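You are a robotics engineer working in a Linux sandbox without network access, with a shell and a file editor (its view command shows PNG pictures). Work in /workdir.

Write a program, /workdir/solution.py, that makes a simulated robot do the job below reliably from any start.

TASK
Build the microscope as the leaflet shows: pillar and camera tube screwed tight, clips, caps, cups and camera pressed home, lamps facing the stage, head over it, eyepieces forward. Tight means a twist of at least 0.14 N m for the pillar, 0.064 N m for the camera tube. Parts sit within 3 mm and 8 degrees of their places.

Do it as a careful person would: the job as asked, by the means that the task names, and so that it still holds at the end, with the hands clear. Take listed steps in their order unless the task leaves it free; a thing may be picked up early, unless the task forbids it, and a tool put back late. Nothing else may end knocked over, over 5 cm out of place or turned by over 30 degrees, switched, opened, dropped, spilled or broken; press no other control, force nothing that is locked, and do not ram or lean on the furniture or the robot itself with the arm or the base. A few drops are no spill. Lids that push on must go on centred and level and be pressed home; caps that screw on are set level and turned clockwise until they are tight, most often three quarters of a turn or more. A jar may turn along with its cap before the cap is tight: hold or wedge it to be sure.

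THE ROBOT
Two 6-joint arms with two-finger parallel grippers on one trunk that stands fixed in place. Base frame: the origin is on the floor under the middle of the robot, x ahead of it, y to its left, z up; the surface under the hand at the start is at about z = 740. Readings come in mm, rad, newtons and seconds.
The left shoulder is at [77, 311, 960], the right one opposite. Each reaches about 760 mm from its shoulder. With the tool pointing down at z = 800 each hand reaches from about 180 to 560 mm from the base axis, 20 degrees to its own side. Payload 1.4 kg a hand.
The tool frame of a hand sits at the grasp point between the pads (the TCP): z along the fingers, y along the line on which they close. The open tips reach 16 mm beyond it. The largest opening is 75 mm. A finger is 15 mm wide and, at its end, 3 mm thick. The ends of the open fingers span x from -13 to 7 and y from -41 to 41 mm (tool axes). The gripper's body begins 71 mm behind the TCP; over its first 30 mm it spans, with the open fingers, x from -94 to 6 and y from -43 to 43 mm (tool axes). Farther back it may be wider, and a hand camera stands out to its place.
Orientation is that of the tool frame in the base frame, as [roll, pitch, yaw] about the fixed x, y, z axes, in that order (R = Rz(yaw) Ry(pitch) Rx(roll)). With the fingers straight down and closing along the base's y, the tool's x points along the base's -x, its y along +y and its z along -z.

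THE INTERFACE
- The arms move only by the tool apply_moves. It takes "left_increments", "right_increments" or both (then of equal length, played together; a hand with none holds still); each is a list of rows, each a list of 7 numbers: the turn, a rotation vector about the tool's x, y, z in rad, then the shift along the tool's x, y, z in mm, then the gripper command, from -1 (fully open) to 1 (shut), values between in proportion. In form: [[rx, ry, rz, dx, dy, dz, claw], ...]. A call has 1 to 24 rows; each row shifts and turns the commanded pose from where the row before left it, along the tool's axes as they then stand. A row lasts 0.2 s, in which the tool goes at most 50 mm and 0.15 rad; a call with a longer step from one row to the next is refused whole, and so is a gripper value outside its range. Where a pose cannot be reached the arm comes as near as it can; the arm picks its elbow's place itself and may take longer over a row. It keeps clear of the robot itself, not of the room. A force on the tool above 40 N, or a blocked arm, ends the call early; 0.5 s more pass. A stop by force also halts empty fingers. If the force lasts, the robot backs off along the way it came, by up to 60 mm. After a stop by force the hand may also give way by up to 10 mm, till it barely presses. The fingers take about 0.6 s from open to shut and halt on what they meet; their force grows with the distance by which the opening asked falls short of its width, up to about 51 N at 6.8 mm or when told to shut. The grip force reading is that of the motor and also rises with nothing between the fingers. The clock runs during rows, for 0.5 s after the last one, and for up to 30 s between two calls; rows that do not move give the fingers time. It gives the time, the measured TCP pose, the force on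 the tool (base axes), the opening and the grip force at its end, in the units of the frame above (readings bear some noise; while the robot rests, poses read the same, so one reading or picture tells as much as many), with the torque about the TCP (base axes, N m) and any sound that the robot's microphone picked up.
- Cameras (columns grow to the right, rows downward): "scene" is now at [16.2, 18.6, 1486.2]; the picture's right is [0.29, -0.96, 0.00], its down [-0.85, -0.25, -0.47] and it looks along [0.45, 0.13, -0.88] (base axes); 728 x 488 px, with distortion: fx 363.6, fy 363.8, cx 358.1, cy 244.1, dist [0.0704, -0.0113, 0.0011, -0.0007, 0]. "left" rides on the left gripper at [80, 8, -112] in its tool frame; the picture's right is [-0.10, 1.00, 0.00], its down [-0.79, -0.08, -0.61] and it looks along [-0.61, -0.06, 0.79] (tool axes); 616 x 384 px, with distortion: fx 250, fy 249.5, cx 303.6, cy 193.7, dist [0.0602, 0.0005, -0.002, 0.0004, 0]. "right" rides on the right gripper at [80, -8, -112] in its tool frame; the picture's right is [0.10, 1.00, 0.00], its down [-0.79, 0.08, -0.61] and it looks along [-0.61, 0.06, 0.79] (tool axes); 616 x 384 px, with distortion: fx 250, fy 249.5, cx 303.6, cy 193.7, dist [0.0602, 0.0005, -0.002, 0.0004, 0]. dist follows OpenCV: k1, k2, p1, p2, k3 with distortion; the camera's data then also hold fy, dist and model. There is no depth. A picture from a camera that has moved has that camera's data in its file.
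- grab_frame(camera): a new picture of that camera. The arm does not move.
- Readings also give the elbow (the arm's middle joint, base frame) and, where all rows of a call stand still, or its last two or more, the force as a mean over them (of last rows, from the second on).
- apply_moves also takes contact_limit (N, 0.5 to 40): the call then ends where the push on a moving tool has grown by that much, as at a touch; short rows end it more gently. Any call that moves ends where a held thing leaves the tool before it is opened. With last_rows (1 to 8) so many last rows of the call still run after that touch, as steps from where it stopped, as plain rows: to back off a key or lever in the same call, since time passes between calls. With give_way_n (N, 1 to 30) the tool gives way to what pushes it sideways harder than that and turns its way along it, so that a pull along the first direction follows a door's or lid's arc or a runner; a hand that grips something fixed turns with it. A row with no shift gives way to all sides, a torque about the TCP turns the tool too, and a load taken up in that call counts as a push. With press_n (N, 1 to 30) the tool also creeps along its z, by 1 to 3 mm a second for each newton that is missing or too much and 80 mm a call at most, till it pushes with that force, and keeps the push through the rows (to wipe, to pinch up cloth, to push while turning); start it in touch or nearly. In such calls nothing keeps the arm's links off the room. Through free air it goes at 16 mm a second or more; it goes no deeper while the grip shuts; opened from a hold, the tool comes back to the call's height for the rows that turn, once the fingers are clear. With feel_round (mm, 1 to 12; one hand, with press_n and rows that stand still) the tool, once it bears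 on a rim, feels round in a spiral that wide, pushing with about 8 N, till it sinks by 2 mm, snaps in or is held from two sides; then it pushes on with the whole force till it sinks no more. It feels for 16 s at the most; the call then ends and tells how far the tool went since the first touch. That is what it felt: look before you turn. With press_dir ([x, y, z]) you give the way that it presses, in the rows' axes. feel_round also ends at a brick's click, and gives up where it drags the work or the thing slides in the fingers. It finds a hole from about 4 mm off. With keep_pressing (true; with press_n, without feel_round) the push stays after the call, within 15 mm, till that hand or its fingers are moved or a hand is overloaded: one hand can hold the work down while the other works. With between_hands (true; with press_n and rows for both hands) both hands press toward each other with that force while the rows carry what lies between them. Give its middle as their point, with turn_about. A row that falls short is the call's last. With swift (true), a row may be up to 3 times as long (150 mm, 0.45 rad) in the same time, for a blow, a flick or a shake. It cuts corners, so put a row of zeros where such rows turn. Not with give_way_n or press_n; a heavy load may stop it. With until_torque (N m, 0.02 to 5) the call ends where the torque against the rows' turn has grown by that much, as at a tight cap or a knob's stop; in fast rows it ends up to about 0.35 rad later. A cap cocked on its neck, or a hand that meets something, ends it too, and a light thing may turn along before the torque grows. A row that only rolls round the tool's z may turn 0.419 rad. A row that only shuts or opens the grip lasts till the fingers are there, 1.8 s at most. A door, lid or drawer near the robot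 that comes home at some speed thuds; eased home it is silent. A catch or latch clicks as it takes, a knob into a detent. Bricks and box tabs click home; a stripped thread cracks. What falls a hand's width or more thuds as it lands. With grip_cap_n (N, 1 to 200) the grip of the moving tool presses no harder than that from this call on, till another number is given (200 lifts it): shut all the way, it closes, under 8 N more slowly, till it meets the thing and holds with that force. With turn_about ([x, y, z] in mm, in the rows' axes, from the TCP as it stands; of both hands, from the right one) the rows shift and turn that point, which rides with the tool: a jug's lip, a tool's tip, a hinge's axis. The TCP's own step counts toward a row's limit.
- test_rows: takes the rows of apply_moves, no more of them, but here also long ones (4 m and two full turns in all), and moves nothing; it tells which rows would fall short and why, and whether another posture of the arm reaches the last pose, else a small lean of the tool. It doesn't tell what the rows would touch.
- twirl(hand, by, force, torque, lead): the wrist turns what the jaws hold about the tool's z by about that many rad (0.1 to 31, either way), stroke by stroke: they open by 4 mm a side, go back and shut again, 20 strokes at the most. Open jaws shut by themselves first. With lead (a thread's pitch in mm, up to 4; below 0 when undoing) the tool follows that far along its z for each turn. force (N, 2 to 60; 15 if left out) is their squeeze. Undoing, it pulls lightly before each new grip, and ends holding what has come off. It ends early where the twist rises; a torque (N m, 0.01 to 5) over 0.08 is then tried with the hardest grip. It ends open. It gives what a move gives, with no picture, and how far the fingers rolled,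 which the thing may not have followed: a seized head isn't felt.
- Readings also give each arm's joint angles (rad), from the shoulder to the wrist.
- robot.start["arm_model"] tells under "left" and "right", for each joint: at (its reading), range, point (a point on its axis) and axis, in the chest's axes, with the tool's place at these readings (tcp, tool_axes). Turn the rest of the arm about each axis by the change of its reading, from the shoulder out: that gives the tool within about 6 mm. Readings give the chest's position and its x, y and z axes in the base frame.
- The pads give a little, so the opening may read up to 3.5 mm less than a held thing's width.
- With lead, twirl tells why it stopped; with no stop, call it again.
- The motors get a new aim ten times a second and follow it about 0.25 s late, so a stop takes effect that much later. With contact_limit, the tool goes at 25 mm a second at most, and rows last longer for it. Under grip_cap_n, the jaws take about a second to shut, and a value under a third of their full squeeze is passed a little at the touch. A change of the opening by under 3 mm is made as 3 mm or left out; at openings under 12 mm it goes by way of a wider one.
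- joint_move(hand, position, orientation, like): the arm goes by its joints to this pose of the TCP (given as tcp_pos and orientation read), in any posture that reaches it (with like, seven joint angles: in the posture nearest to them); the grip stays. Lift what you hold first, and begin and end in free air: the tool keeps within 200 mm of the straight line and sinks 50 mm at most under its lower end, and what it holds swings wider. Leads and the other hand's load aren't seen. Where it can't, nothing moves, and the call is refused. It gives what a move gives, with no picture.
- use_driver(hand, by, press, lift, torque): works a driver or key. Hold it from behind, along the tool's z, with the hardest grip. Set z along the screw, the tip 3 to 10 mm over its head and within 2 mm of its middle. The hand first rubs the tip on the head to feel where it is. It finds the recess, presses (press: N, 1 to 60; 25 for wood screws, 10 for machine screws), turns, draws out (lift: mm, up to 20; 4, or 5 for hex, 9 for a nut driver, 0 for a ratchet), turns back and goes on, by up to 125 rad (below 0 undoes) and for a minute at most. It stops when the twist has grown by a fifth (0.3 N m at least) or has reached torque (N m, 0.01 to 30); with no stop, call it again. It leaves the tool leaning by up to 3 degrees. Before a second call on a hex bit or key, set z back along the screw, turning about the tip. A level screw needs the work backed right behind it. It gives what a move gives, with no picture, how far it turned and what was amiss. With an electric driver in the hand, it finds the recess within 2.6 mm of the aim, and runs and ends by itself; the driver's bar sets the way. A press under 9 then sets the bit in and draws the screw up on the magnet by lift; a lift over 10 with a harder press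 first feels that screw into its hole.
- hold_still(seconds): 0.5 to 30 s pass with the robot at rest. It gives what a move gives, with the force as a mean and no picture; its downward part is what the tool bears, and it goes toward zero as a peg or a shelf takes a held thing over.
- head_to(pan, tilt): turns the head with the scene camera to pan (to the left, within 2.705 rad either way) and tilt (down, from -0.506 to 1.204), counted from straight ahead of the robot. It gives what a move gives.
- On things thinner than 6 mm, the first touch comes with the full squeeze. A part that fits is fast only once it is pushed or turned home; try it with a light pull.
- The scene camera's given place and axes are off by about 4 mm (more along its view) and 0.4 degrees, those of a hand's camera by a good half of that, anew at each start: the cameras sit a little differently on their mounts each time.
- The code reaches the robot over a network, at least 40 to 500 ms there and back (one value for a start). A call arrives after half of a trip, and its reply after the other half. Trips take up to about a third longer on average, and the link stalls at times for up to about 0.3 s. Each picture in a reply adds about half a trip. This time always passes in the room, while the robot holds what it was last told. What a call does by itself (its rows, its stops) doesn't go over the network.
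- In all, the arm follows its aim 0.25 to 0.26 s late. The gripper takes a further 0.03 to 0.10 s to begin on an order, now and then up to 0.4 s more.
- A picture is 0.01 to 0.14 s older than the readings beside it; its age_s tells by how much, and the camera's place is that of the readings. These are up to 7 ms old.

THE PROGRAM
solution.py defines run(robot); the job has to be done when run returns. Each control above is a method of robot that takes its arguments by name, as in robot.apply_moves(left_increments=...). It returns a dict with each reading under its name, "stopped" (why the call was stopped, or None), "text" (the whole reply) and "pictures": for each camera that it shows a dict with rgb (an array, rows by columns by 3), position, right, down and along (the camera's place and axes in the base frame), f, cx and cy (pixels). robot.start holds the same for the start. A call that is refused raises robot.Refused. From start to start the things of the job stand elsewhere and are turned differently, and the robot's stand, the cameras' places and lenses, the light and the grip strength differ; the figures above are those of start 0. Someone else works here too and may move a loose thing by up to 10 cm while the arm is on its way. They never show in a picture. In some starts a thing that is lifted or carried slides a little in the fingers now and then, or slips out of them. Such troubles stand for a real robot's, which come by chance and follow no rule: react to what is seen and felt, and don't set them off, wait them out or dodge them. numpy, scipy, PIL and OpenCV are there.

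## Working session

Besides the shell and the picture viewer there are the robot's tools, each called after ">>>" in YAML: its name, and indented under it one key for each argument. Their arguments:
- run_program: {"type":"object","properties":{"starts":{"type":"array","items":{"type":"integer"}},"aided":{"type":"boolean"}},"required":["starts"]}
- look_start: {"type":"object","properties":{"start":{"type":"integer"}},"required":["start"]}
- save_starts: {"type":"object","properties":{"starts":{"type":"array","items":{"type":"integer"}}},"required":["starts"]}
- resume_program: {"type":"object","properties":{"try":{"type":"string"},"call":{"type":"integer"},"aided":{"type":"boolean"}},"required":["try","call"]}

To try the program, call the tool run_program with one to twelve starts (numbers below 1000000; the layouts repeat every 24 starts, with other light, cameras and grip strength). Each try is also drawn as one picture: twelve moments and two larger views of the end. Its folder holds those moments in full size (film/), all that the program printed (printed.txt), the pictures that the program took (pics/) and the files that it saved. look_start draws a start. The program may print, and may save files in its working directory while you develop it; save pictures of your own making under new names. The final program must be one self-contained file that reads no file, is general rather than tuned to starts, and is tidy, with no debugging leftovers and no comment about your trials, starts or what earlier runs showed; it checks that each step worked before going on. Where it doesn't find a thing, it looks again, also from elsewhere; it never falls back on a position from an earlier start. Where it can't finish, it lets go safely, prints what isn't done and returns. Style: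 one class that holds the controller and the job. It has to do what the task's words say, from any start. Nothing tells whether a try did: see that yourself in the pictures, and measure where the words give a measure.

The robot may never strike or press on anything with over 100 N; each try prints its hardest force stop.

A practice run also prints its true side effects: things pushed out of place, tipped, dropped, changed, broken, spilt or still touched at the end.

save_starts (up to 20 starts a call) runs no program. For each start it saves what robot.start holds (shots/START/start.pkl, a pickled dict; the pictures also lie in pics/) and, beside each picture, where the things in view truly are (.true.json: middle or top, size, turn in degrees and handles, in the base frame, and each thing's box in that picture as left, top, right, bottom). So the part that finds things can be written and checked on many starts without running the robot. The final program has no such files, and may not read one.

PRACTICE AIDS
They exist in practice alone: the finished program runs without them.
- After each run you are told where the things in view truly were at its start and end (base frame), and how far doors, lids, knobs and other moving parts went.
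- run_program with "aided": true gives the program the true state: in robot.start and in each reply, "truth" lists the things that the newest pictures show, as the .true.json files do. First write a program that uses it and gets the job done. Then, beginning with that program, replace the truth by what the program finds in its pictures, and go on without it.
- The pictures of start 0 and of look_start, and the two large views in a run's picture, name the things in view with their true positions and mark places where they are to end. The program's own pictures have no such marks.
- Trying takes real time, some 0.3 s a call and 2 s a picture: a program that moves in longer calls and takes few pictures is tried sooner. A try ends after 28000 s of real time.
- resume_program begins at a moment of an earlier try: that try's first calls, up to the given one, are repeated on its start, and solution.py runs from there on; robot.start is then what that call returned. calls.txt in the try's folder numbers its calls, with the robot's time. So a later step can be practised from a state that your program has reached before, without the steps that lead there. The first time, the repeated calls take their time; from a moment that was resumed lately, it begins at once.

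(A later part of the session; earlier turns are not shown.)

```bash
cd /workdir/runs; for s in 0 2; do echo "=== $s"; cut -c1-170 031_start$s/log.txt | sed -n '/SAVED pillar/,$p' | grep -v -E "review|poised|dipped|push 0 " | head -150; done
```

```text
=== 0
229 == SAVED pillar cpu 10
229 plan sleeve 1.81 ((left 59.70))
244 grasp sleeve [-0.1 -0.0 -0.6|-0.3 -0.3 -0.3] 30.60 32.00
246 held 0.83 30.60 ~[ 0.5 -1.  -0.5] tilt 1/2 yaw -23.0 z 792.0
249 held 0.86 30.60 ~[ 0.2 -0.6  0.8] tilt 2/4 yaw -32.0 z 965.0
254 watch ((0.82 0.60) (0.86 0.62)) [ -0.68  -1.9  159.8 ] sd [0.54 0.41 0.36] ~[-0.1 -0.4  0.6] tilt 2/3 yaw -32.0 z 964.0
258 push 3 [  0.05  -0.17 141.88] [ 1.9 -0.1  1.2]
260 watch ((0.80 0.56) (0.86 0.66)) [ -0.49  -0.37 141.91] sd [0.47 0.39 0.39] ~[ 0.1 -0.5  0.8] tilt 1/2 yaw -32.0 z 946.0
263 lowered 2.00 [ -0.4    0.28 108.23] [ 1.6 -0.5  1.6]
264 lowered 2.00 [-1.69  0.88 73.8 ] [ 0.4 -0.3  1.7]
265 lowered 2.00 [-0.58  0.1  37.09] [ 1.4 -0.4  2.5]
266 lowered 2.00 [-0.53  0.84  2.49] [-0.4  0.9  1.7]
267 lowered 2.00 [-0.03  0.47 -0.99] [-2.2  1.3  6.1]
268 push 3.00 [ 0.66  0.78 -0.36] [-2.5  1.1  3.4]
272 watch ((0.86 0.79)) [-0.1   0.22  0.34] sd [0.38 0.31 0.45] ~[-0.9  0.2  0.3] tilt 0/0 yaw -32.0 z 805.0
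272 tilt 0.07 yaw -0.00
272 == SAVED sleeve cpu 13
272 plan arm 1.21 ((left 52.28))
281 grasp arm [0.0 -0.2 0.3|-0.1 -0.0 0.1] 42.80 44.40
283 held 0.71 42.50 ~[0.3 1.  1. ] tilt 1/2 yaw -5.0 z 776.0
285 held 0.61 42.50 ~[-1.1 -0.7  2. ] tilt 2/3 yaw -91.0 z 954.0
290 watch ((0.66 0.79) (0.64 None)) [-2.51 -4.73 89.28] sd [0.47 0.59 0.51] ~[-1.2 -1.6  2.7] tilt 2/2 yaw -91.0 z 951.0
297 push 3 [-0.35 -0.81 76.36] [ 0.3  0.1 -2.1]
299 watch ((0.61 0.81) (0.68 None)) [-0.25 -0.73 75.77] sd [0.42 0.56 0.48] ~[-0.8 -0.8  2.1] tilt 1/1 yaw -91.0 z 937.0
302 lowered 2.00 [ 0.54 -1.23 36.  ] [ 2.9 -0.8 -1. ]
303 lowered 2.00 [-0.29 -1.11  0.5 ] [-0.5  0.   1.3]
304 push 3.00 [ 0.07 -0.1   1.3 ] [0.  0.7 3.2]
308 watch ((0.67 0.73)) [-0.35  0.12  0.96] sd [0.32 0.3  0.46] ~[-0.8 -0.8  0.4] tilt 1/1 yaw -91.0 z 863.0
308 tilt 0.75 yaw 0.03
308 == SAVED arm cpu 17
308 plan cap 1.54 ((left 44.86))
324 grasp cap [0.4 -1.7 1.2|0.1 -0.4 0.2] 25.20 26.00
326 held 0.86 25.20 ~[-2.3 -3.2  0.3] tilt 0/1 yaw 20.0 z 769.0
330 held 0.87 25.20 ~[ 1.2 -1.3  0.5] tilt 1/2 yaw 44.0 z 946.0
335 watch ((0.83 0.65) (0.86 0.64)) [-2.18 -0.75 14.98] sd [0.44 0.34 0.33] ~[-0.1 -0.4  0.7] tilt 1/1 yaw 44.0 z 943.0
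340 push 3 [0.91 0.83 1.4 ] [-2.3  1.1  6.4]
342 watch ((0.81 0.62) (0.78 0.57)) [0.78 0.77 1.92] sd [0.4  0.31 0.34] ~[ 0.4 -1.2  0.6] tilt 1/0 yaw 44.0 z 930.0
346 push 6.00 [0.09 1.43 1.97] [-0.7  0.5  8.9]
347 push 9.00 [-0.22  1.94  1.81] [-5.   1.2  9.8]
   SOUND 348 heard: snap snap
348 push 12.00 [0.52 1.72 1.62] [-5.6  1.8 12. ]
349 push 0.00 [1.32 0.04 1.44] [-4.9  1.5 -0.7]
352 watch ((0.81 0.69)) [0.24 0.14 0.46] sd [0.38 0.3  0.31] ~[ 0.6 -0.5  0.3] tilt 0/0 yaw 44.0 z 929.0
352 tilt 0.14 yaw -0.00
352 == SAVED cap cpu 20
352 plan head 3.85 ((left 44.87))
361 grasp head [-0.8 0.0 -0.8|0.3 -0.0 -0.2] 55.80 56.00
363 held 0.70 55.80 ~[-0.7 -1.7  0.2] tilt 4/4 yaw 68.0 z 825.0
366 held 0.64 55.80 ~[-1.  -0.6  0.4] tilt 3/3 yaw -2.0 z 921.0
371 watch ((0.70 0.74) (0.61 0.55)) [-4.72 -8.17 34.28] sd [0.33 0.42 0.31] ~[-0.6 -0.7  0.4] tilt 2/1 yaw -2.0 z 918.0
375 push 3 [-7.26 -0.35 13.72] [-0.3 -1.  -4.1]
377 watch ((0.70 0.69) (0.66 0.48)) [-6.69 -1.17 12.97] sd [0.34 0.43 0.29] ~[-1.4  0.1  1. ] tilt 2/2 yaw -2.0 z 896.0
380 lowered 2.00 [-1.15 -1.04 -0.74] [-2.2  1.8  3.2]
381 push 3.00 [-0.55 -1.45 -0.58] [1.  0.9 2. ]
385 watch ((0.69 0.61)) [-0.56 -0.13 -0.02] sd [0.35 0.39 0.39] ~[-0.7  0.2  0.1] tilt 1/1 yaw -2.0 z 884.0
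385 tilt 0.40 yaw 90.57
385 stroke head left -90.57 -90.57 0.79 [ 0. -4. 46.]
393 grasp head [0.5 0.5 -1.1|0.2 0.2 -0.0] 55.80 56.00
394 swivel -90.57 -89.45 -0.10
398 watch ((0.71 0.62)) [-1.58 -0.53  0.4 ] sd [0.29 0.3  0.31] ~[-1.4 -0.7  0.3] tilt 1/1 yaw -92.0 z 884.0
398 tilt 0.36 yaw 1.31
398 == SAVED head cpu 30
398 plan tube 4.44 ((right 15.00) (left 45.23))
411 grasp tube [-0.2 0.5 0.5|-0.4 0.5 0.0] 29.20 30.00
413 held 0.82 29.20 ~[-0.2 -2.7 -1.4] tilt 91/90 yaw -52.0 z 777.0
416 held 0.79 28.80 ~[-0.6 -2.6 -1.2] tilt 90/89 yaw -113.0 z 776.0
420 down [-1.7 0.1 0.1|-0.1 0.0 -0.2]
423 plan tube 1.50 ((right 67.29))
435 grasp tube [0.4 0.4 0.1|0.1 -0.2 -0.0] 29.20 30.00
437 held 0.79 29.20 ~[-0.8 -2.8 -0.5] tilt 91/90 yaw -117.0 z 778.0
441 held 0.80 28.80 ~[-0.8 -2.4  1. ] tilt 1/2 yaw -99.0 z 952.0
445 watch ((0.78 0.49) (0.80 0.71)) [ 0.27 -0.43 11.75] sd [0.28 0.52 0.29] ~[-1.  -1.5  0.8] tilt 1/2 yaw -99.0 z 948.0
451 push 3 [-0.38 -1.04  2.86] [-2.9 -2.6  3.6]
453 watch ((0.62 None) (0.80 0.70)) [0.07 0.12 3.54] sd [0.27 0.5  0.29] ~[-1.4 -1.1  0.6] tilt 1/1 yaw -99.0 z 940.0
458 watch ((0.83 0.69)) [-0.    0.21  3.16] sd [0.27 0.39 0.35] ~[-0.1  0.5 -0.3] tilt 1/1 yaw -99.0 z 940.0
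458 tilt 0.66 yaw -0.00
458 stroke tube right -200.00 -103.70 59.19 [ 0. -0. 25.]
469 grasp tube [0.3 -0.3 0.2|-0.6 0.4 0.6] 29.20 30.00
473 twist (0.02 0.07) 0.29 ((us arm 862.00 -98.00) (e head 884.00 -95.00) (pillar 849.00 -106.00) (a tube 939.00 158.00))
480 twist (0.01 0.05) 0.58 ((us arm 862.00 -99.00) (e head 884.00 -96.00) (pillar 849.00 -106.00) (a tube 939.00 55.00))
487 twist (0.04 0.00) 0.86 ((us arm 862.00 -101.00) (e head 884.00 -97.00) (pillar 849.00 -106.00) (a tube 939.00 -48.00))
494 twist (0.04 0.09) 1.15 ((us arm 862.00 -102.00) (e head 884.00 -99.00) (pillar 849.00 -106.00) (a tube 939.00 -149.00))
501 twist (0.08 0.12) 1.44 ((us arm 862.00 -105.00) (e head 884.00 -101.00) (pillar 849.00 -106.00) (a tube 938.00 110.00))
508 twist (0.05 0.12) 1.73 ((us arm 862.00 -107.00) (e head 884.00 -103.00) (pillar 849.00 -106.00) (a tube 938.00 16.00))
515 twist (0.05 0.17) 2.02 ((us arm 862.00 -108.00) (e head 884.00 -104.00) (pillar 849.00 -106.00) (a tube 938.00 -74.00))
522 twist (0.06 0.15) 2.30 ((us arm 862.00 -108.00) (e head 884.00 -105.00) (pillar 849.00 -106.00) (a tube 938.00 -163.00))
529 twist (0.08 0.04) 2.59 ((us arm 862.00 -109.00) (e head 884.00 -106.00) (pillar 849.00 -106.00) (a tube 937.00 120.00))
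   STOP 532 stopped in row 1 (right hand): the held thing left the tool; the commanded pose is now the measured one
532 TROUBLE the right arm stopped: stopped in row 1 (right hand): the held thing left the tool; the commanded pose is now the measured one
537 stroke tube left -200.00 -200.00 6.60 [ 0. -0. 17.]
553 grasp tube [1.2 1.0 1.4|-0.1 -0.4 0.3] 27.40 30.00
557 twist (0.12 0.07) 3.15 ((us arm 862.00 -97.00) (e head 884.00 -104.00) (pillar 849.00 -104.00) (a tube 937.00 -68.00))
565 twist (0.16 0.31) 3.70 ((us arm 862.00 -105.00) (e head 885.00 108.00) (pillar 849.00 -105.00) (a tube 937.00 102.00))
568 watch ((0.06 0.08)) [0. 0. 0.] sd [0.3 0.3 0.3] ~[51.7  7.2  0.5] tilt 1/1 yaw 102.0 z 936.0
568 tilt 0.00 yaw 0.00
568 == SAVED tube cpu 40
568 plan camera 0.95 ((left 38.57))
584 grasp camera [2.2 1.5 -1.0|0.2 0.7 0.2] 37.40 38.00
586 held 0.81 37.40 ~[-1.6 -0.3  0.3] tilt 1/1 yaw 9.0 z 772.0
589 held 0.72 37.40 ~[-2.5 -0.3  2.5] tilt 1/1 yaw 89.0 z 982.0
594 watch ((0.81 0.15) (0.69 0.08)) [-1.13 -1.47 11.32] sd [0.8  1.37 0.49] ~[-1.2 -1.   1.9] tilt 1/0 yaw 89.0 z 978.0
604 push 3 [ 0.12 -1.61 -3.12] [ 0.7 -1.   5. ]
606 watch ((0.77 0.20) (0.61 0.07)) [-0.7  -1.54 -3.77] sd [0.69 1.31 0.48] ~[-0.8 -0.5  1.8] tilt 1/1 yaw 89.0 z 963.0
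609 push 6.00 [-1.16 -0.26 -5.29] [ 0.3 -0.5 10.1]
610 push 9.00 [-2.32  1.   -4.67] [-4.9  1.8  9.7]
611 push 12.00 [-3.21  2.08 -4.33] [-3.4  2.6 13.1]
612 push 15.00 [-3.08  2.19 -4.71] [-3.9  2.8 14.8]
613 push 18.00 [-2.95  2.33 -6.12] [-3.6  1.  19.8]
614 push 21.00 [ -5.78   1.35 -10.97] [-3.5  0.1 21.1]
615 push 24.00 [ -8.7    2.19 -12.53] [-4.7  1.4 25.6]
616 push 27.00 [ -9.42   2.6  -13.76] [-4.8  2.7 29. ]
617 push 30.00 [-11.03   5.1  -13.93] [-6.8  3.1 32.8]
618 push 0.00 [-8.12  6.42 -6.91] [-1.6  1.   4.3]
   SOUND 620 heard: thud, thud thud, thud
621 watch ((0.30 0.11)) [ 0. -0.  0.] sd [0.4 0.4 1.5] ~[247.2  33.  904.5] tilt 1/89 yaw -83.0 z 64.0
621 tilt 0.00 yaw 0.44
621 == SAVED camera cpu 43
621 plan eyepiece 0.80 ((left 37.54))
630 grasp eyepiece [-0.6 0.7 -0.4|0.7 0.0 -0.1] 27.70 29.00
632 held 0.72 27.70 ~[-1.8 -2.  -0.4] tilt 1/1 yaw 71.0 z 784.0
634 held 0.73 27.70 ~[ 0.2 -1.1  1.6] tilt 31/31 yaw 31.0 z 966.0
639 watch ((0.58 0.15) (0.78 0.18)) [-1.79 -2.62 25.01] sd [ 5.54 10.58  0.49] ~[ 0.  -0.6  1.7] tilt 31/31 yaw 31.0 z 960.0
647 push 3 [-0.58 -7.25  6.97] [ 1.  -1.3  0.6]
649 watch ((0.78 0.16) (0.67 0.12)) [-0.78 -7.44  6.89] sd [5.33 9.73 0.47] ~[-0.3 -0.9  1. ] tilt 30/29 yaw 30.0 z 943.0
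652 lowered 2.00 [-1.42 -6.45 -3.99] [-1.  -0.2  1.4]
653 push 3.00 [-1.17 -8.09 -7.25] [-0.9 -0.2 -0.6]
   SOUND 655 heard: thud thud
657 watch ((0.26 0.23)) [-0. -0.  0.] sd [0.95 0.65 1.33] ~[107.  -28.9 179.1] tilt 31/0 yaw 29.0 z 763.0
657 tilt 0.00 yaw 0.00
657 == SAVED eyepiece cpu 50
657 plan eyepiece 0.86 ((left 37.65))
666 grasp eyepiece [-0.1 0.2 -0.0|0.2 0.4 0.0] 27.70 29.00
668 held 0.77 27.70 ~[-0.7 -2.5 -0.7] tilt 1/1 yaw -113.0 z 784.0
670 held 0.78 27.70 ~[-0.4 -1.5  1.5] tilt 30/30 yaw -164.0 z 963.0
675 watch ((0.73 0.19) (0.81 0.14)) [-3.33 -5.14 24.15] sd [ 4.   11.17  0.47] ~[-1.  -1.6  1.8] tilt 30/30 yaw -165.0 z 958.0
684 push 3 [-2.08 -6.61 11.61] [0.5 0.  1.3]
686 watch ((0.61 0.18) (0.82 0.13)) [-3.05 -7.25 10.98] sd [ 4.07 10.34  0.45] ~[-1.  -1.3  1.5] tilt 30/30 yaw -165.0 z 946.0
690 lowered 2.00 [-4.17 -6.86 -5.55] [-0.7 -1.1  1.2]
691 push 3.00 [ -4.55  -8.46 -10.81] [-0.9 -0.7  0.7]
   SOUND 693 heard: thud thud
695 watch ((0.13 0.13)) [-0. -0. -0.] sd [0.95 0.65 1.33] ~[105.3 -84.8 179. ] tilt 31/0 yaw 29.0 z 763.0
695 tilt 0.00 yaw 0.00
695 == SAVED eyepiece cpu 54
695 plan cup 2.02 ((left 52.67))
712 grasp cup [0.3 0.3 -0.7|0.3 0.1 0.2] 25.60 32.90
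713 TROUBLE the cup is not in the grip
717 plan cup 1.27 ((right 58.56))
727 grasp cup [0.6 -0.5 0.5|-0.0 -0.3 -0.4] 24.80 32.90
728 TROUBLE the cup is not in the grip
731 plan cup 1.27 ((right 58.56))
=== 2
251 == SAVED pillar cpu 12
251 plan sleeve 1.00 ((left 59.89))
261 grasp sleeve [-0.2 0.7 -1.8|-0.1 0.8 0.6] 31.30 32.00
263 held 0.86 31.30 ~[-0.1  4.  -1.3] tilt 1/1 yaw 87.0 z 794.0
266 held 0.85 31.30 ~[1.3 0.8 0.2] tilt 2/3 yaw 3.0 z 971.0
271 watch ((0.82 0.57) (0.84 0.56)) [ -2.45  -4.17 157.88] sd [0.53 0.46 0.38] ~[ 0.1 -0.   1.2] tilt 2/3 yaw 4.0 z 962.0
275 push 3 [ -1.13  -1.79 143.4 ] [-0.8  1.1 -0.8]
277 watch ((0.82 0.57) (0.86 0.57)) [ -0.44  -0.72 144.54] sd [0.45 0.41 0.39] ~[-0.4 -0.   0.9] tilt 0/0 yaw 4.0 z 949.0
280 lowered 2.00 [ -1.47  -0.84 103.57] [ 0.4 -2.   0.8]
281 lowered 2.00 [-1.25 -0.41 65.23] [ 3.2 -2.3  1.9]
282 lowered 2.00 [ 0.29 -1.03 29.72] [ 3.3 -1.7  1.7]
283 lowered 2.00 [ 0.06 -0.81 -0.44] [ 1.  -0.4  2.9]
284 push 3.00 [ 0.55 -0.39 -0.18] [-0.3  0.1  4.5]
288 watch ((0.86 0.78)) [ 0.12  0.06 -0.4 ] sd [0.36 0.32 0.45] ~[ 0.   0.7 -0.4] tilt 0/0 yaw 4.0 z 805.0
288 tilt 0.20 yaw 0.00
288 == SAVED sleeve cpu 14
288 plan arm 1.38 ((left 52.43))
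299 grasp arm [-0.9 -0.1 -1.0|-0.2 0.5 -0.0] 42.50 44.40
301 held 0.69 42.50 ~[-0.1  0.8 -1.5] tilt 2/2 yaw -82.0 z 775.0
303 held 0.60 42.50 ~[-0.  -0.5  1.2] tilt 2/2 yaw -88.0 z 953.0
308 watch ((0.56 0.73) (0.57 None)) [-2.77 -4.11 86.47] sd [0.42 0.42 0.47] ~[-0.2  1.   1. ] tilt 1/1 yaw -88.0 z 950.0
317 push 3 [-0.28 -1.64 69.13] [ 1.6 -1.8 -0.7]
319 watch ((0.60 0.78) (0.63 None)) [-0.79 -0.71 67.53] sd [0.38 0.4  0.45] ~[-0.7 -0.3  1.7] tilt 2/2 yaw -88.0 z 928.0
322 lowered 2.00 [-1.08 -0.13 45.47] [-0.9 -1.6  5.7]
323 lowered 2.00 [-1.24 -0.15  2.89] [ 4.1 -3.4 -1.4]
324 lowered 2.00 [-1.56  0.25 -0.75] [-0.6 -1.   8. ]
325 push 3.00 [-1.8   0.09 -0.36] [-0.6 -0.1  4.2]
329 watch ((0.74 0.78)) [-0.35  0.23  0.66] sd [0.32 0.3  0.47] ~[-0.8  0.6  0.9] tilt 1/1 yaw -89.0 z 862.0
329 tilt 0.86 yaw -1.30
329 stroke arm left 1.30 1.30 45.75 [ -0.  -39.4  28. ]
339 grasp arm [-0.5 0.4 -1.0|0.9 0.5 0.4] 63.70 64.00
340 swivel 1.35 0.72 0.22
341 swivel 1.35 1.83 0.18
345 watch ((0.71 0.75)) [-0.45  0.3   0.62] sd [0.29 0.24 0.29] ~[-0.7  0.7  0.7] tilt 1/1 yaw -87.0 z 862.0
345 tilt 0.94 yaw 0.78
345 == SAVED arm cpu 19
345 plan cap 5.04 ((right 22.50) (left 44.99))
357 grasp cap [-0.3 -0.0 0.8|0.0 0.0 0.0] 24.80 26.00
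359 held 0.85 24.80 ~[-0.3 -2.8 -0.4] tilt 1/1 yaw -79.0 z 770.0
362 held 0.84 24.80 ~[-1.3  1.4 -0.3] tilt 0/1 yaw -45.0 z 772.0
366 down [-1.5 -2.0 -0.7|-0.2 0.1 0.1]
369 plan cap 1.33 ((right 44.94))
385 grasp cap [0.2 0.1 0.0|0.1 0.6 -0.0] 24.50 26.00
387 held 0.86 24.50 ~[-2.4  0.7 -0. ] tilt 0/0 yaw -46.0 z 772.0
391 held 0.83 24.50 ~[0.8 0.1 1.2] tilt 1/1 yaw -134.0 z 947.0
395 watch ((0.84 0.68) (0.85 0.62)) [ 2.53 -1.09 13.1 ] sd [0.42 0.34 0.34] ~[ 0.4 -0.2  1.3] tilt 1/0 yaw -134.0 z 941.0
401 push 3 [ 0.57 -0.79 -0.31] [-2.2 -1.4  2. ]
402 SLID 0.45 0.84 [0.6 -0.1 2.3|-1.6 0.8 0.0]
403 SLID 0.58 0.83 [1.0 1.3 -3.0|1.9 -1.4 -0.0] ~[ 0.4 -1.2  1.4] tilt 2/0 yaw -134.0 z 930.0
403 watch ((0.84 0.64) (0.84 0.59)) [-0.97  1.57  0.39] sd [1.38 0.95 0.59] ~[ 1.8  0.4 -0.4] tilt 0/0 yaw -134.0 z 930.0
405 push 6.00 [-1.88  1.46  0.14] [-4.2 -2.2  4.9]
   SOUND 406 heard: snap snap
406 push 9.00 [-2.38  1.49 -1.74] [-1.2  0.1  9.3]
407 push 0.00 [-1.4   2.05  0.54] [1.6 2.  3.4]
410 watch ((0.84 0.55)) [-0.03  0.18  0.36] sd [0.36 0.32 0.32] ~[0.4 0.1 0.2] tilt 0/0 yaw -134.0 z 929.0
410 tilt 0.32 yaw -0.00
410 == SAVED cap cpu 25
410 plan head 0.71 ((right 38.19))
425 grasp head [0.3 0.5 -0.8|-0.6 0.6 0.0] 55.80 56.00
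427 held 0.56 55.80 ~[ 0.5 -2.1  0.5] tilt 4/4 yaw -89.0 z 839.0
429 held 0.54 55.80 ~[-0.3 -1.1  1.1] tilt 3/3 yaw -87.0 z 922.0
433 watch ((0.57 0.56) (0.58 None)) [ 6.12 -9.18 33.09] sd [0.4  0.4  0.35] ~[-0.1 -1.2  1.2] tilt 1/2 yaw -88.0 z 918.0
437 push 3 [ 0.22 -2.02 18.41] [ 1.5  0.5 -4.4]
439 watch ((0.49 0.61) (0.60 0.85)) [ 1.12 -0.91 18.78] sd [0.4  0.36 0.3 ] ~[-0.5 -0.6  0.5] tilt 0/0 yaw -88.0 z 904.0
442 lowered 2.00 [ 1.62  1.52 -0.49] [0.7 1.6 2.8]
443 push 3.00 [ 2.31  1.27 -0.59] [ 0.9 -0.3  1.2]
447 watch ((0.71 None)) [ 0.27 -0.02 -0.69] sd [0.39 0.36 0.47] ~[-0.8 -0.7 -0.4] tilt 1/1 yaw -88.0 z 884.0
447 tilt 0.26 yaw -0.84
447 == SAVED head cpu 31
447 plan tube 2.06 ((right 83.12))
447 TROUBLE the right arm finds no free way
450 plan tube 2.08 ((right 83.12))
450 TROUBLE the right arm finds no free way
450 plan tube 2.08 ((right 83.12))
450 TROUBLE the right arm finds no free way
450 == SAVED tube cpu 36
450 plan eyepiece 0.84 ((right 30.82))
462 grasp eyepiece [0.3 -0.4 0.7|0.0 -0.2 0.1] 27.70 29.00
464 held 0.73 27.70 ~[-1.6 -3.3 -0.3] tilt 1/0 yaw 63.0 z 787.0
468 held 0.75 27.70 ~[ 0.3 -0.8  0.6] tilt 30/31 yaw 66.0 z 968.0
472 SLID 0.55 0.75 [-2.5 -1.1 0.7|-0.2 -0.1 -0.2]
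473 watch ((0.75 0.76) (0.69 0.76)) [ 0.11 -7.21 26.19] sd [0.45 0.42 0.42] ~[-1.3 -1.1  1.1] tilt 30/30 yaw 65.0 z 960.0
478 push 3 [ 1.   -2.08 13.93] [ 0.4 -0.7  0.3]
480 watch ((0.68 0.71) (0.69 0.78)) [ 1.22 -1.13 13.76] sd [0.4  0.39 0.37] ~[-1.9 -0.5  1.3] tilt 31/31 yaw 65.0 z 952.0
483 lowered 2.00 [ 1.23 -0.9   1.23] [-1.1  1.3  6.2]
484 lowered 5.00 [ 0.72 -0.8   1.54] [-4.2 -1.6  1.7]
485 lowered 8.00 [ 0.75 -0.91  1.68] [-4.9 -1.5  6. ]
486 lowered 11.00 [ 0.9  -1.46  1.1 ] [-6.1 -1.9  8. ]
487 push 12.00 [ 1.23 -2.22  0.7 ] [-6.7 -0.5 11.3]
491 watch ((0.85 0.78)) [-0.06  0.12 -0.61] sd [0.65 0.44 0.76] ~[ 0.7 -0.5  0.8] tilt 31/31 yaw 66.0 z 940.0
491 tilt 0.35 yaw 0.00
491 == SAVED eyepiece cpu 41
491 plan eyepiece 0.91 ((right 52.84))
504 grasp eyepiece [0.1 -0.6 -0.7|0.6 -0.1 0.2] 27.70 29.00
506 held 0.71 27.70 ~[-0.2 -2.2 -0.7] tilt 6/1 yaw -5.0 z 783.0
508 held 0.80 27.70 ~[-0.3  1.3  1.8] tilt 30/31 yaw 53.0 z 963.0
511 SLID 0.42 0.76 [-1.8 -3.5 -1.1|8.3 -1.2 4.1]
512 SLID 0.30 0.80 [1.3 6.4 1.0|-8.1 1.0 -5.3] ~[-1.  -2.5 -0.2] tilt 34/31 yaw 54.0 z 962.0
512 watch ((0.75 0.80) (0.72 0.82)) [-3.6  -2.85 26.05] sd [0.36 1.29 0.42] ~[0.4 4.1 0.6] tilt 31/31 yaw 54.0 z 962.0
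517 push 3 [ 0.46  0.61 12.89] [0.7 1.7 1.4]
519 watch ((0.47 0.71) (0.83 0.79)) [ 4.24  0.76 13.55] sd [0.29 0.66 0.29] ~[-0.6 -0.3  1.7] tilt 31/31 yaw 55.0 z 952.0
521 lowered 2.00 [2.18 1.13 1.41] [-5.  -2.4  6. ]
522 lowered 5.00 [1.54 0.89 1.17] [-4.9 -1.9  4.6]
523 push 6.00 [2.4  0.95 1.01] [-5.9 -1.9  6. ]
527 watch ((0.70 0.81)) [-0.44 -0.02  0.4 ] sd [0.4  0.47 0.4 ] ~[-0.8  1.4  1.6] tilt 31/31 yaw 53.0 z 940.0
527 tilt 1.39 yaw 0.00
527 == SAVED eyepiece cpu 45
```

```bash
cd /workdir/runs; for s in 3; do echo "=== $s"; cut -c1-170 031_start$s/log.txt | sed -n '/SAVED arm/,$p' | grep -v -E "review|poised|dipped|push 0 " | head -190; done
```

```text
=== 3
306 == SAVED arm cpu 26
306 plan cap 1.50 ((left 44.86))
319 grasp cap [-0.2 0.5 0.5|0.2 0.4 0.0] 25.10 26.00
321 held 0.74 25.10 ~[-1.1 -1.9 -2. ] tilt 8/1 yaw 80.0 z 765.0
323 SLID 0.60 0.83 [2.5 -2.2 1.0|-4.1 -6.6 0.2]
323 held 0.83 24.80 ~[ 3.9 -2.9 -0.2] tilt 8/7 yaw 115.0 z 947.0
328 watch ((0.81 0.46) (0.86 0.52)) [-4.47 -4.34 15.66] sd [0.39 0.38 0.32] ~[-0.5  0.9  1.2] tilt 1/2 yaw 115.0 z 943.0
336 push 3 [0.21 0.98 0.99] [-4.8  2.2  4.7]
338 watch ((0.76 0.46) (0.81 0.57)) [0.38 0.84 1.91] sd [0.34 0.34 0.31] ~[0.  0.7 0.4] tilt 0/1 yaw 115.0 z 930.0
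341 push 6.00 [1.37 0.84 1.96] [-0.3 -0.8  9.1]
   SOUND 342 heard: snap snap
342 push 9.00 [0.82 1.41 1.25] [-1.7 -0.8 12.9]
343 push 0.00 [-0.08 -0.29  0.61] [-0.7 -0.2  3.3]
346 watch ((0.86 0.64)) [0.04 0.3  0.58] sd [0.35 0.33 0.3 ] ~[ 0.7 -0.1  0.4] tilt 0/0 yaw 114.0 z 929.0
346 tilt 0.34 yaw 0.00
346 == SAVED cap cpu 29
346 plan head 2.22 ((left 52.64))
361 grasp head [1.5 0.5 -0.9|0.7 -0.3 0.9] 55.90 56.00
363 held 0.56 55.90 ~[-0.   0.2  0.5] tilt 3/4 yaw -95.0 z 826.0
365 held 0.66 55.90 ~[-0.   1.3  2.4] tilt 3/4 yaw -95.0 z 919.0
370 watch ((0.64 0.66) (0.69 None)) [-8.8  -7.63 33.31] sd [0.4  0.42 0.36] ~[-0.5  0.4  0.8] tilt 2/2 yaw -95.0 z 919.0
375 push 3 [ 0.13 -0.56 25.85] [ 0.5 -0.2 -2.4]
377 watch ((0.65 0.74) (0.70 None)) [-0.66 -0.69 24.99] sd [0.39 0.41 0.32] ~[-0.6  0.6  1.1] tilt 0/1 yaw -96.0 z 910.0
381 lowered 2.00 [-2.08 -1.68  0.12] [-1.8  0.9  3.1]
382 push 3.00 [-0.93 -1.38  0.58] [0.6 0.5 2.4]
386 watch ((0.70 None)) [-0.65  0.56 -0.84] sd [0.38 0.36 0.42] ~[-0.4  0.5 -0.3] tilt 1/1 yaw -96.0 z 884.0
386 tilt 0.84 yaw -0.52
386 == SAVED head cpu 34
386 plan tube 1.70 ((right 59.47))
397 grasp tube [0.3 0.1 -0.7|0.0 -0.3 -0.2] 29.20 30.00
399 held 0.78 29.20 ~[-0.9 -0.5 -0.2] tilt 90/90 yaw 164.0 z 779.0
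402 held 0.72 29.20 ~[-1.5  0.1  0.4] tilt 1/1 yaw -65.0 z 954.0
406 watch ((0.74 0.61) (0.73 0.77)) [ 2.13 -1.32  8.27] sd [0.3  0.39 0.4 ] ~[-1.3  0.3  1.7] tilt 1/1 yaw -66.0 z 944.0
409 push 3 [-0.7  -0.2   4.42] [ 0.3 -0.2  3.8]
411 watch ((0.72 0.61) (0.71 0.72)) [-0.3   0.06  3.79] sd [0.27 0.36 0.36] ~[-1.5  0.6  1.2] tilt 1/1 yaw -66.0 z 940.0
416 watch ((0.73 0.75)) [-0.26  0.25  3.72] sd [0.28 0.35 0.77] ~[-0.3  0.3  0.3] tilt 1/1 yaw -66.0 z 940.0
416 tilt 0.20 yaw 0.00
416 stroke tube left -200.00 -140.74 45.83 [ 0.  0. 17.]
429 grasp tube [-0.0 0.1 0.5|-0.3 -0.5 -0.5] 29.20 30.00
433 twist (0.06 0.08) 0.39 ((us arm 862.00 -97.00) (e head 884.00 -96.00) (pillar 849.00 -96.00) (a tube 939.00 152.00))
440 twist (0.11 0.01) 0.78 ((us arm 862.00 -97.00) (e head 884.00 -95.00) (pillar 849.00 -96.00) (a tube 939.00 14.00))
447 twist (0.09 0.04) 1.17 ((us arm 862.00 -96.00) (e head 884.00 -94.00) (pillar 849.00 -96.00) (a tube 939.00 -124.00))
454 twist (0.08 0.04) 1.56 ((us arm 862.00 -97.00) (e head 884.00 -94.00) (pillar 849.00 -96.00) (a tube 938.00 100.00))
461 twist (0.08 0.03) 1.95 ((us arm 862.00 -97.00) (e head 884.00 -94.00) (pillar 849.00 -96.00) (a tube 938.00 -39.00))
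468 twist (0.04 0.05) 2.35 ((us arm 862.00 -97.00) (e head 884.00 -94.00) (pillar 849.00 -96.00) (a tube 937.00 -180.00))
475 twist (0.02 0.02) 2.74 ((us arm 862.00 -97.00) (e head 884.00 -94.00) (pillar 849.00 -96.00) (a tube 937.00 38.00))
482 twist (0.08 0.09) 3.13 ((us arm 862.00 -100.00) (e head 884.00 -123.00) (pillar 849.00 -96.00) (a tube 937.00 -93.00))
489 twist (0.19 0.16) 3.52 ((us arm 862.00 -108.00) (e head 885.00 153.00) (pillar 849.00 -96.00) (a tube 937.00 -176.00))
492 watch ((0.11 0.09)) [0. 0. 0.] sd [0.3 0.3 0.3] ~[38.3 21.1 -0.3] tilt 1/1 yaw -176.0 z 937.0
492 tilt 0.00 yaw 0.00
492 == SAVED tube cpu 40
492 plan camera 1.68 ((left 61.34))
507 grasp camera [0.8 -0.2 0.5|-0.0 0.1 0.1] 37.00 38.00
509 held 0.79 37.00 ~[-1.2 -2.8 -0. ] tilt 1/2 yaw 115.0 z 767.0
511 held 0.81 37.00 ~[2.  0.8 2.6] tilt 1/1 yaw 174.0 z 980.0
516 watch ((0.63 0.14) (0.78 0.17)) [-2.52 -5.59  7.65] sd [0.88 0.98 0.56] ~[0.5 0.6 1.6] tilt 1/1 yaw 174.0 z 975.0
525 push 3 [2.17 2.83 6.51] [ 0.4 -0.3  2.1]
535 push 3 [2.02 2.56 7.12] [ 0.1 -0.8  4.5]
557 push 3 [1.69 4.71 6.97] [0.5 0.3 2.7]
563 watch ((0.66 0.08) (0.80 0.19)) [-1.18  0.86  8.31] sd [0.79 1.78 0.54] ~[0.3 0.6 1.4] tilt 2/0 yaw 174.0 z 976.0
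582 push 3 [2.77 6.35 7.22] [ 2.1 -1.9  4.4]
597 push 3 [1.43 3.12 8.4 ] [0.4 0.  3.6]
619 push 3 [2.6  0.99 8.07] [-1.3  0.4  1.7]
625 watch ((0.64 0.15) (0.78 0.19)) [-0.63 -2.47  8.14] sd [0.78 1.29 0.54] ~[ 0.  -0.5  1.2] tilt 1/0 yaw 173.0 z 976.0
644 push 3 [3.89 0.57 6.8 ] [-0.1 -1.8  4.6]
668 push 3 [3.22 1.28 7.85] [ 0.9 -0.4  3.5]
681 push 3 [-0.88  2.49  7.64] [ 0.7 -1.2  4.1]
688 watch ((0.70 0.08) (0.81 0.15)) [-1.49 -1.45  9.79] sd [0.8  1.45 0.53] ~[ 0.  -0.7  1.9] tilt 1/0 yaw 174.0 z 977.0
705 push 3 [5.8  0.25 7.94] [-1.1 -0.1  3.9]
728 push 3 [1.04 3.34 7.52] [ 2.5 -1.5  3.7]
750 push 3 [1.71 0.46 8.51] [-0.5  0.3  3.3]
757 watch ((0.66 0.05) (0.81 0.17)) [-1.03 -4.15  9.72] sd [0.8  1.11 0.53] ~[-0.5  0.   1.8] tilt 1/1 yaw 174.0 z 977.0
776 push 3 [1.78 3.28 7.32] [ 2.  -2.3  5.2]
800 push 3 [ 1.92 -0.18  8.21] [-0.4 -0.3  3.4]
814 push 3 [3.64 4.18 8.09] [ 1.9 -2.4  3.9]
821 watch ((0.63 0.05) (0.79 0.17)) [-0.47 -2.36  8.09] sd [0.78 1.31 0.54] ~[1.2 0.2 1.2] tilt 1/1 yaw 173.0 z 976.0
832 push 3 [-0.22 -1.24  7.48] [-0.8  3.4  2.7]
854 push 3 [6.17 1.5  0.88] [ 1.1 -2.1  4.8]
856 watch ((0.60 0.07) (0.82 0.13)) [5.5  1.46 0.93] sd [1.36 1.74 0.54] ~[ 0.3 -0.9  1.1] tilt 2/0 yaw 173.0 z 969.0
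859 push 6.00 [6.3  2.03 1.24] [ 1.1 -2.2  5. ]
860 push 9.00 [7.04 2.18 1.03] [ 0.5 -1.4  9.4]
861 push 12.00 [7.24 2.43 1.13] [-1.8 -1.  12.5]
862 push 15.00 [6.85 2.12 0.68] [-2.3 -0.5 14.7]
863 push 18.00 [7.4  3.27 0.73] [-4.2  1.6 18.4]
864 push 21.00 [ 7.31  1.79 -2.13] [-3.2 -1.3 19.9]
865 push 24.00 [ 8.98  1.13 -4.89] [-5.1  0.4 22.5]
866 push 27.00 [10.97  2.9  -5.24] [-6.  -0.3 27.7]
   STOP 867 stopped in row 3 (left hand): the arm was blocked; the commanded pose is now the measured one
867 TROUBLE the left arm stopped: stopped in row 3 (left hand): the arm was blocked; the commanded pose is now the measured one
872 held 0.68 37.00 ~[ 0.9  1.9 -1.3] tilt 90/94 yaw 92.0 z 779.0
879 down [-0.5 0.6 0.1|-0.2 0.1 0.3]
884 plan camera 0.80 ((left 68.87))
892 grasp camera [0.8 -0.3 0.5|0.2 -0.4 0.1] 37.30 38.00
894 held 0.73 37.30 ~[ 0.8  0.4 -1. ] tilt 92/90 yaw 39.0 z 782.0
898 held 0.80 37.30 ~[ 2.3 -1.1  2. ] tilt 1/3 yaw 174.0 z 982.0
902 watch ((0.66 0.10) (0.80 0.19)) [-0.48 -2.63  8.7 ] sd [0.79 1.26 0.56] ~[1.7 0.3 0.8] tilt 2/3 yaw 174.0 z 977.0
911 push 3 [2.12 2.7  8.42] [-1.   1.7  3.5]
935 push 3 [3.7  3.03 1.21] [-0.3 -1.7  4.9]
937 watch ((0.62 0.04) (0.69 0.29)) [3.09 2.9  1.38] sd [1.06 2.   0.56] ~[ 1.6 -0.5  1.6] tilt 3/3 yaw 175.0 z 969.0
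939 push 6.00 [4.57 3.08 1.87] [-2.2  0.4  5.9]
940 push 9.00 [4.93 3.13 1.95] [-1.9 -1.  11.2]
941 push 12.00 [6.   3.71 2.66] [-2.4 -1.6 12.1]
942 push 15.00 [6.16 3.4  1.45] [-2.5 -0.4 14.6]
943 push 18.00 [7.35 3.67 0.43] [-4.1 -0.2 17.4]
944 push 21.00 [ 7.3   3.   -4.92] [-4.6  0.1 19.7]
945 push 24.00 [ 8.64  4.07 -5.79] [-5.8  0.  22.9]
   STOP 946 stopped in row 3 (left hand): the arm was blocked; the commanded pose is now the measured one
946 TROUBLE the left arm stopped: stopped in row 3 (left hand): the arm was blocked; the commanded pose is now the measured one
951 SLID 0.39 0.74 [0.0 2.1 -1.1|-7.1 0.0 -0.3]
951 held 0.74 37.30 ~[ 0.4  1.  -2.3] tilt 97/96 yaw 82.0 z 780.0
955 down [-2.1 0.6 -1.2|0.1 0.5 0.1]
961 plan camera 0.79 ((left 68.87))
970 grasp camera [-0.0 0.0 -0.3|0.1 -0.0 -0.1] 37.30 38.00
972 held 0.69 37.30 ~[ 1.2  1.3 -0.9] tilt 91/90 yaw 1.0 z 782.0
976 held 0.78 37.30 ~[ 2.1 -0.7  3. ] tilt 2/2 yaw 174.0 z 982.0
981 watch ((0.65 0.07) (0.68 0.22)) [-2.78 -4.82  6.75] sd [0.88 1.03 0.55] ~[ 1.  -0.2  0.8] tilt 1/1 yaw 174.0 z 975.0
987 push 3 [2.15 1.86 1.96] [ 0.6 -1.   3.1]
989 watch ((0.53 0.05) (0.70 0.36)) [1.49 1.48 1.36] sd [0.85 1.8  0.54] ~[0.8 0.2 1.5] tilt 1/1 yaw 173.0 z 969.0
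992 push 6.00 [1.92 2.03 1.31] [-1.1  0.   8. ]
993 push 9.00 [2.78 2.72 1.21] [-4.3  1.3  9.9]
994 push 12.00 [2.56 2.97 0.79] [-3.8  0.7 11.9]
995 push 15.00 [3.09 2.95 0.65] [-3.9  0.  15.6]
996 push 18.00 [ 4.27  2.73 -0.99] [-3.7 -0.4 18.3]
997 push 21.00 [ 5.19  3.49 -4.11] [-5.   1.5 19.9]
998 push 24.00 [ 5.45  3.5  -5.87] [-4.9  0.  24.1]
   STOP 999 stopped in row 3 (left hand): the arm was blocked; the commanded pose is now the measured one
999 TROUBLE the left arm stopped: stopped in row 3 (left hand): the arm was blocked; the commanded pose is now the measured one
1004 held 0.62 37.30 ~[-0.1  0.3 -0.7] tilt 89/94 yaw 82.0 z 779.0
1010 down [-0.1 -0.3 1.7|-0.2 0.5 0.2]
1016 == SAVED camera cpu 55
1016 plan eyepiece 0.82 ((left 27.32))
1026 grasp eyepiece [0.8 0.2 -0.0|0.1 -0.2 -0.1] 28.10 29.00
1028 held 0.83 28.10 ~[-1.2 -0.7 -0.8] tilt 0/0 yaw 48.0 z 787.0
1031 held 0.85 28.10 ~[ 0.4 -0.2 -0.3] tilt 31/31 yaw -124.0 z 966.0
Traceback (most recent call last):
  File "solution.py", line 15, in run
    try: b.fill(seat); break
         ~~~~~~^^^^^^
  File "/workdir/runs/031_start3/prog.py", line 1928, in fill
    self.bring(min(parts, key=lambda part: plan(self.belief, part, seat)[0] if len(parts) > 1 else 0), seat)
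    ~~~~~~~~~~^^^^^^^^^^^^^^^^^^^^^^^^^^^^^^^^^^^^^^^^^^^^^^^^^^^^^^^^^^^^^^^^^^^^^^^^^^^^^^^^^^^^^^^^^^^^^^
  File "/workdir/runs/031_start3/prog.py", line 1823, in bring
    self.enter(part, seat, yaw)
    ~~~~~~~~~~^^^^^^^^^^^^^^^^^
  File "/workdir/runs/031_start3/prog.py", line 1749, in enter
    eyes = self.witness(hand, seat)
  File "/workdir/runs/031_start3/prog.py", line 1726, in witness
    return [hand] if self.vantage(OTHER[hand], targets, 170, (15, 50), [sight, axis]) is None else [OTHER[hand], hand]
                     ~~~~~~~~~~~~^^^^^^^^^^^^^^^^^^^^^^^^^^^^^^^^^^^^^^^^^^^^^^^^^^^^
  File "/workdir/runs/031_start3/prog.py", line 1605, in vantage
    self.travel(hand, postures[i])
    ~~~~~~~~~~~^^^^^^^^^^^^^^^^^^^
  File "/workdir/runs/031_start3/prog.py", line 1428, in travel
    self.anchor(hand)
    ~~~~~~~~~~~^^^^^^
  File "/workdir/runs/031_start3/prog.py", line 1416, in anchor
    self.take(self.robot.joint_move(hand=hand, position=aim[:3, 3].tolist(), like=list(self.reply[hand + "_joint angles"]),
              ~~~~~~~~~~~~~~~~~~~~~^^^^^^^^^^^^^^^^^^^^^^^^^^^^^^^^^^^^^^^^^^^^^^^^^^^^^^^^^^^^^^^^^^^^^^^^^^^^^^^^^^^^^^^^
  File "<string>", line 14, in g
Refused: it found no way there; nothing moved
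```

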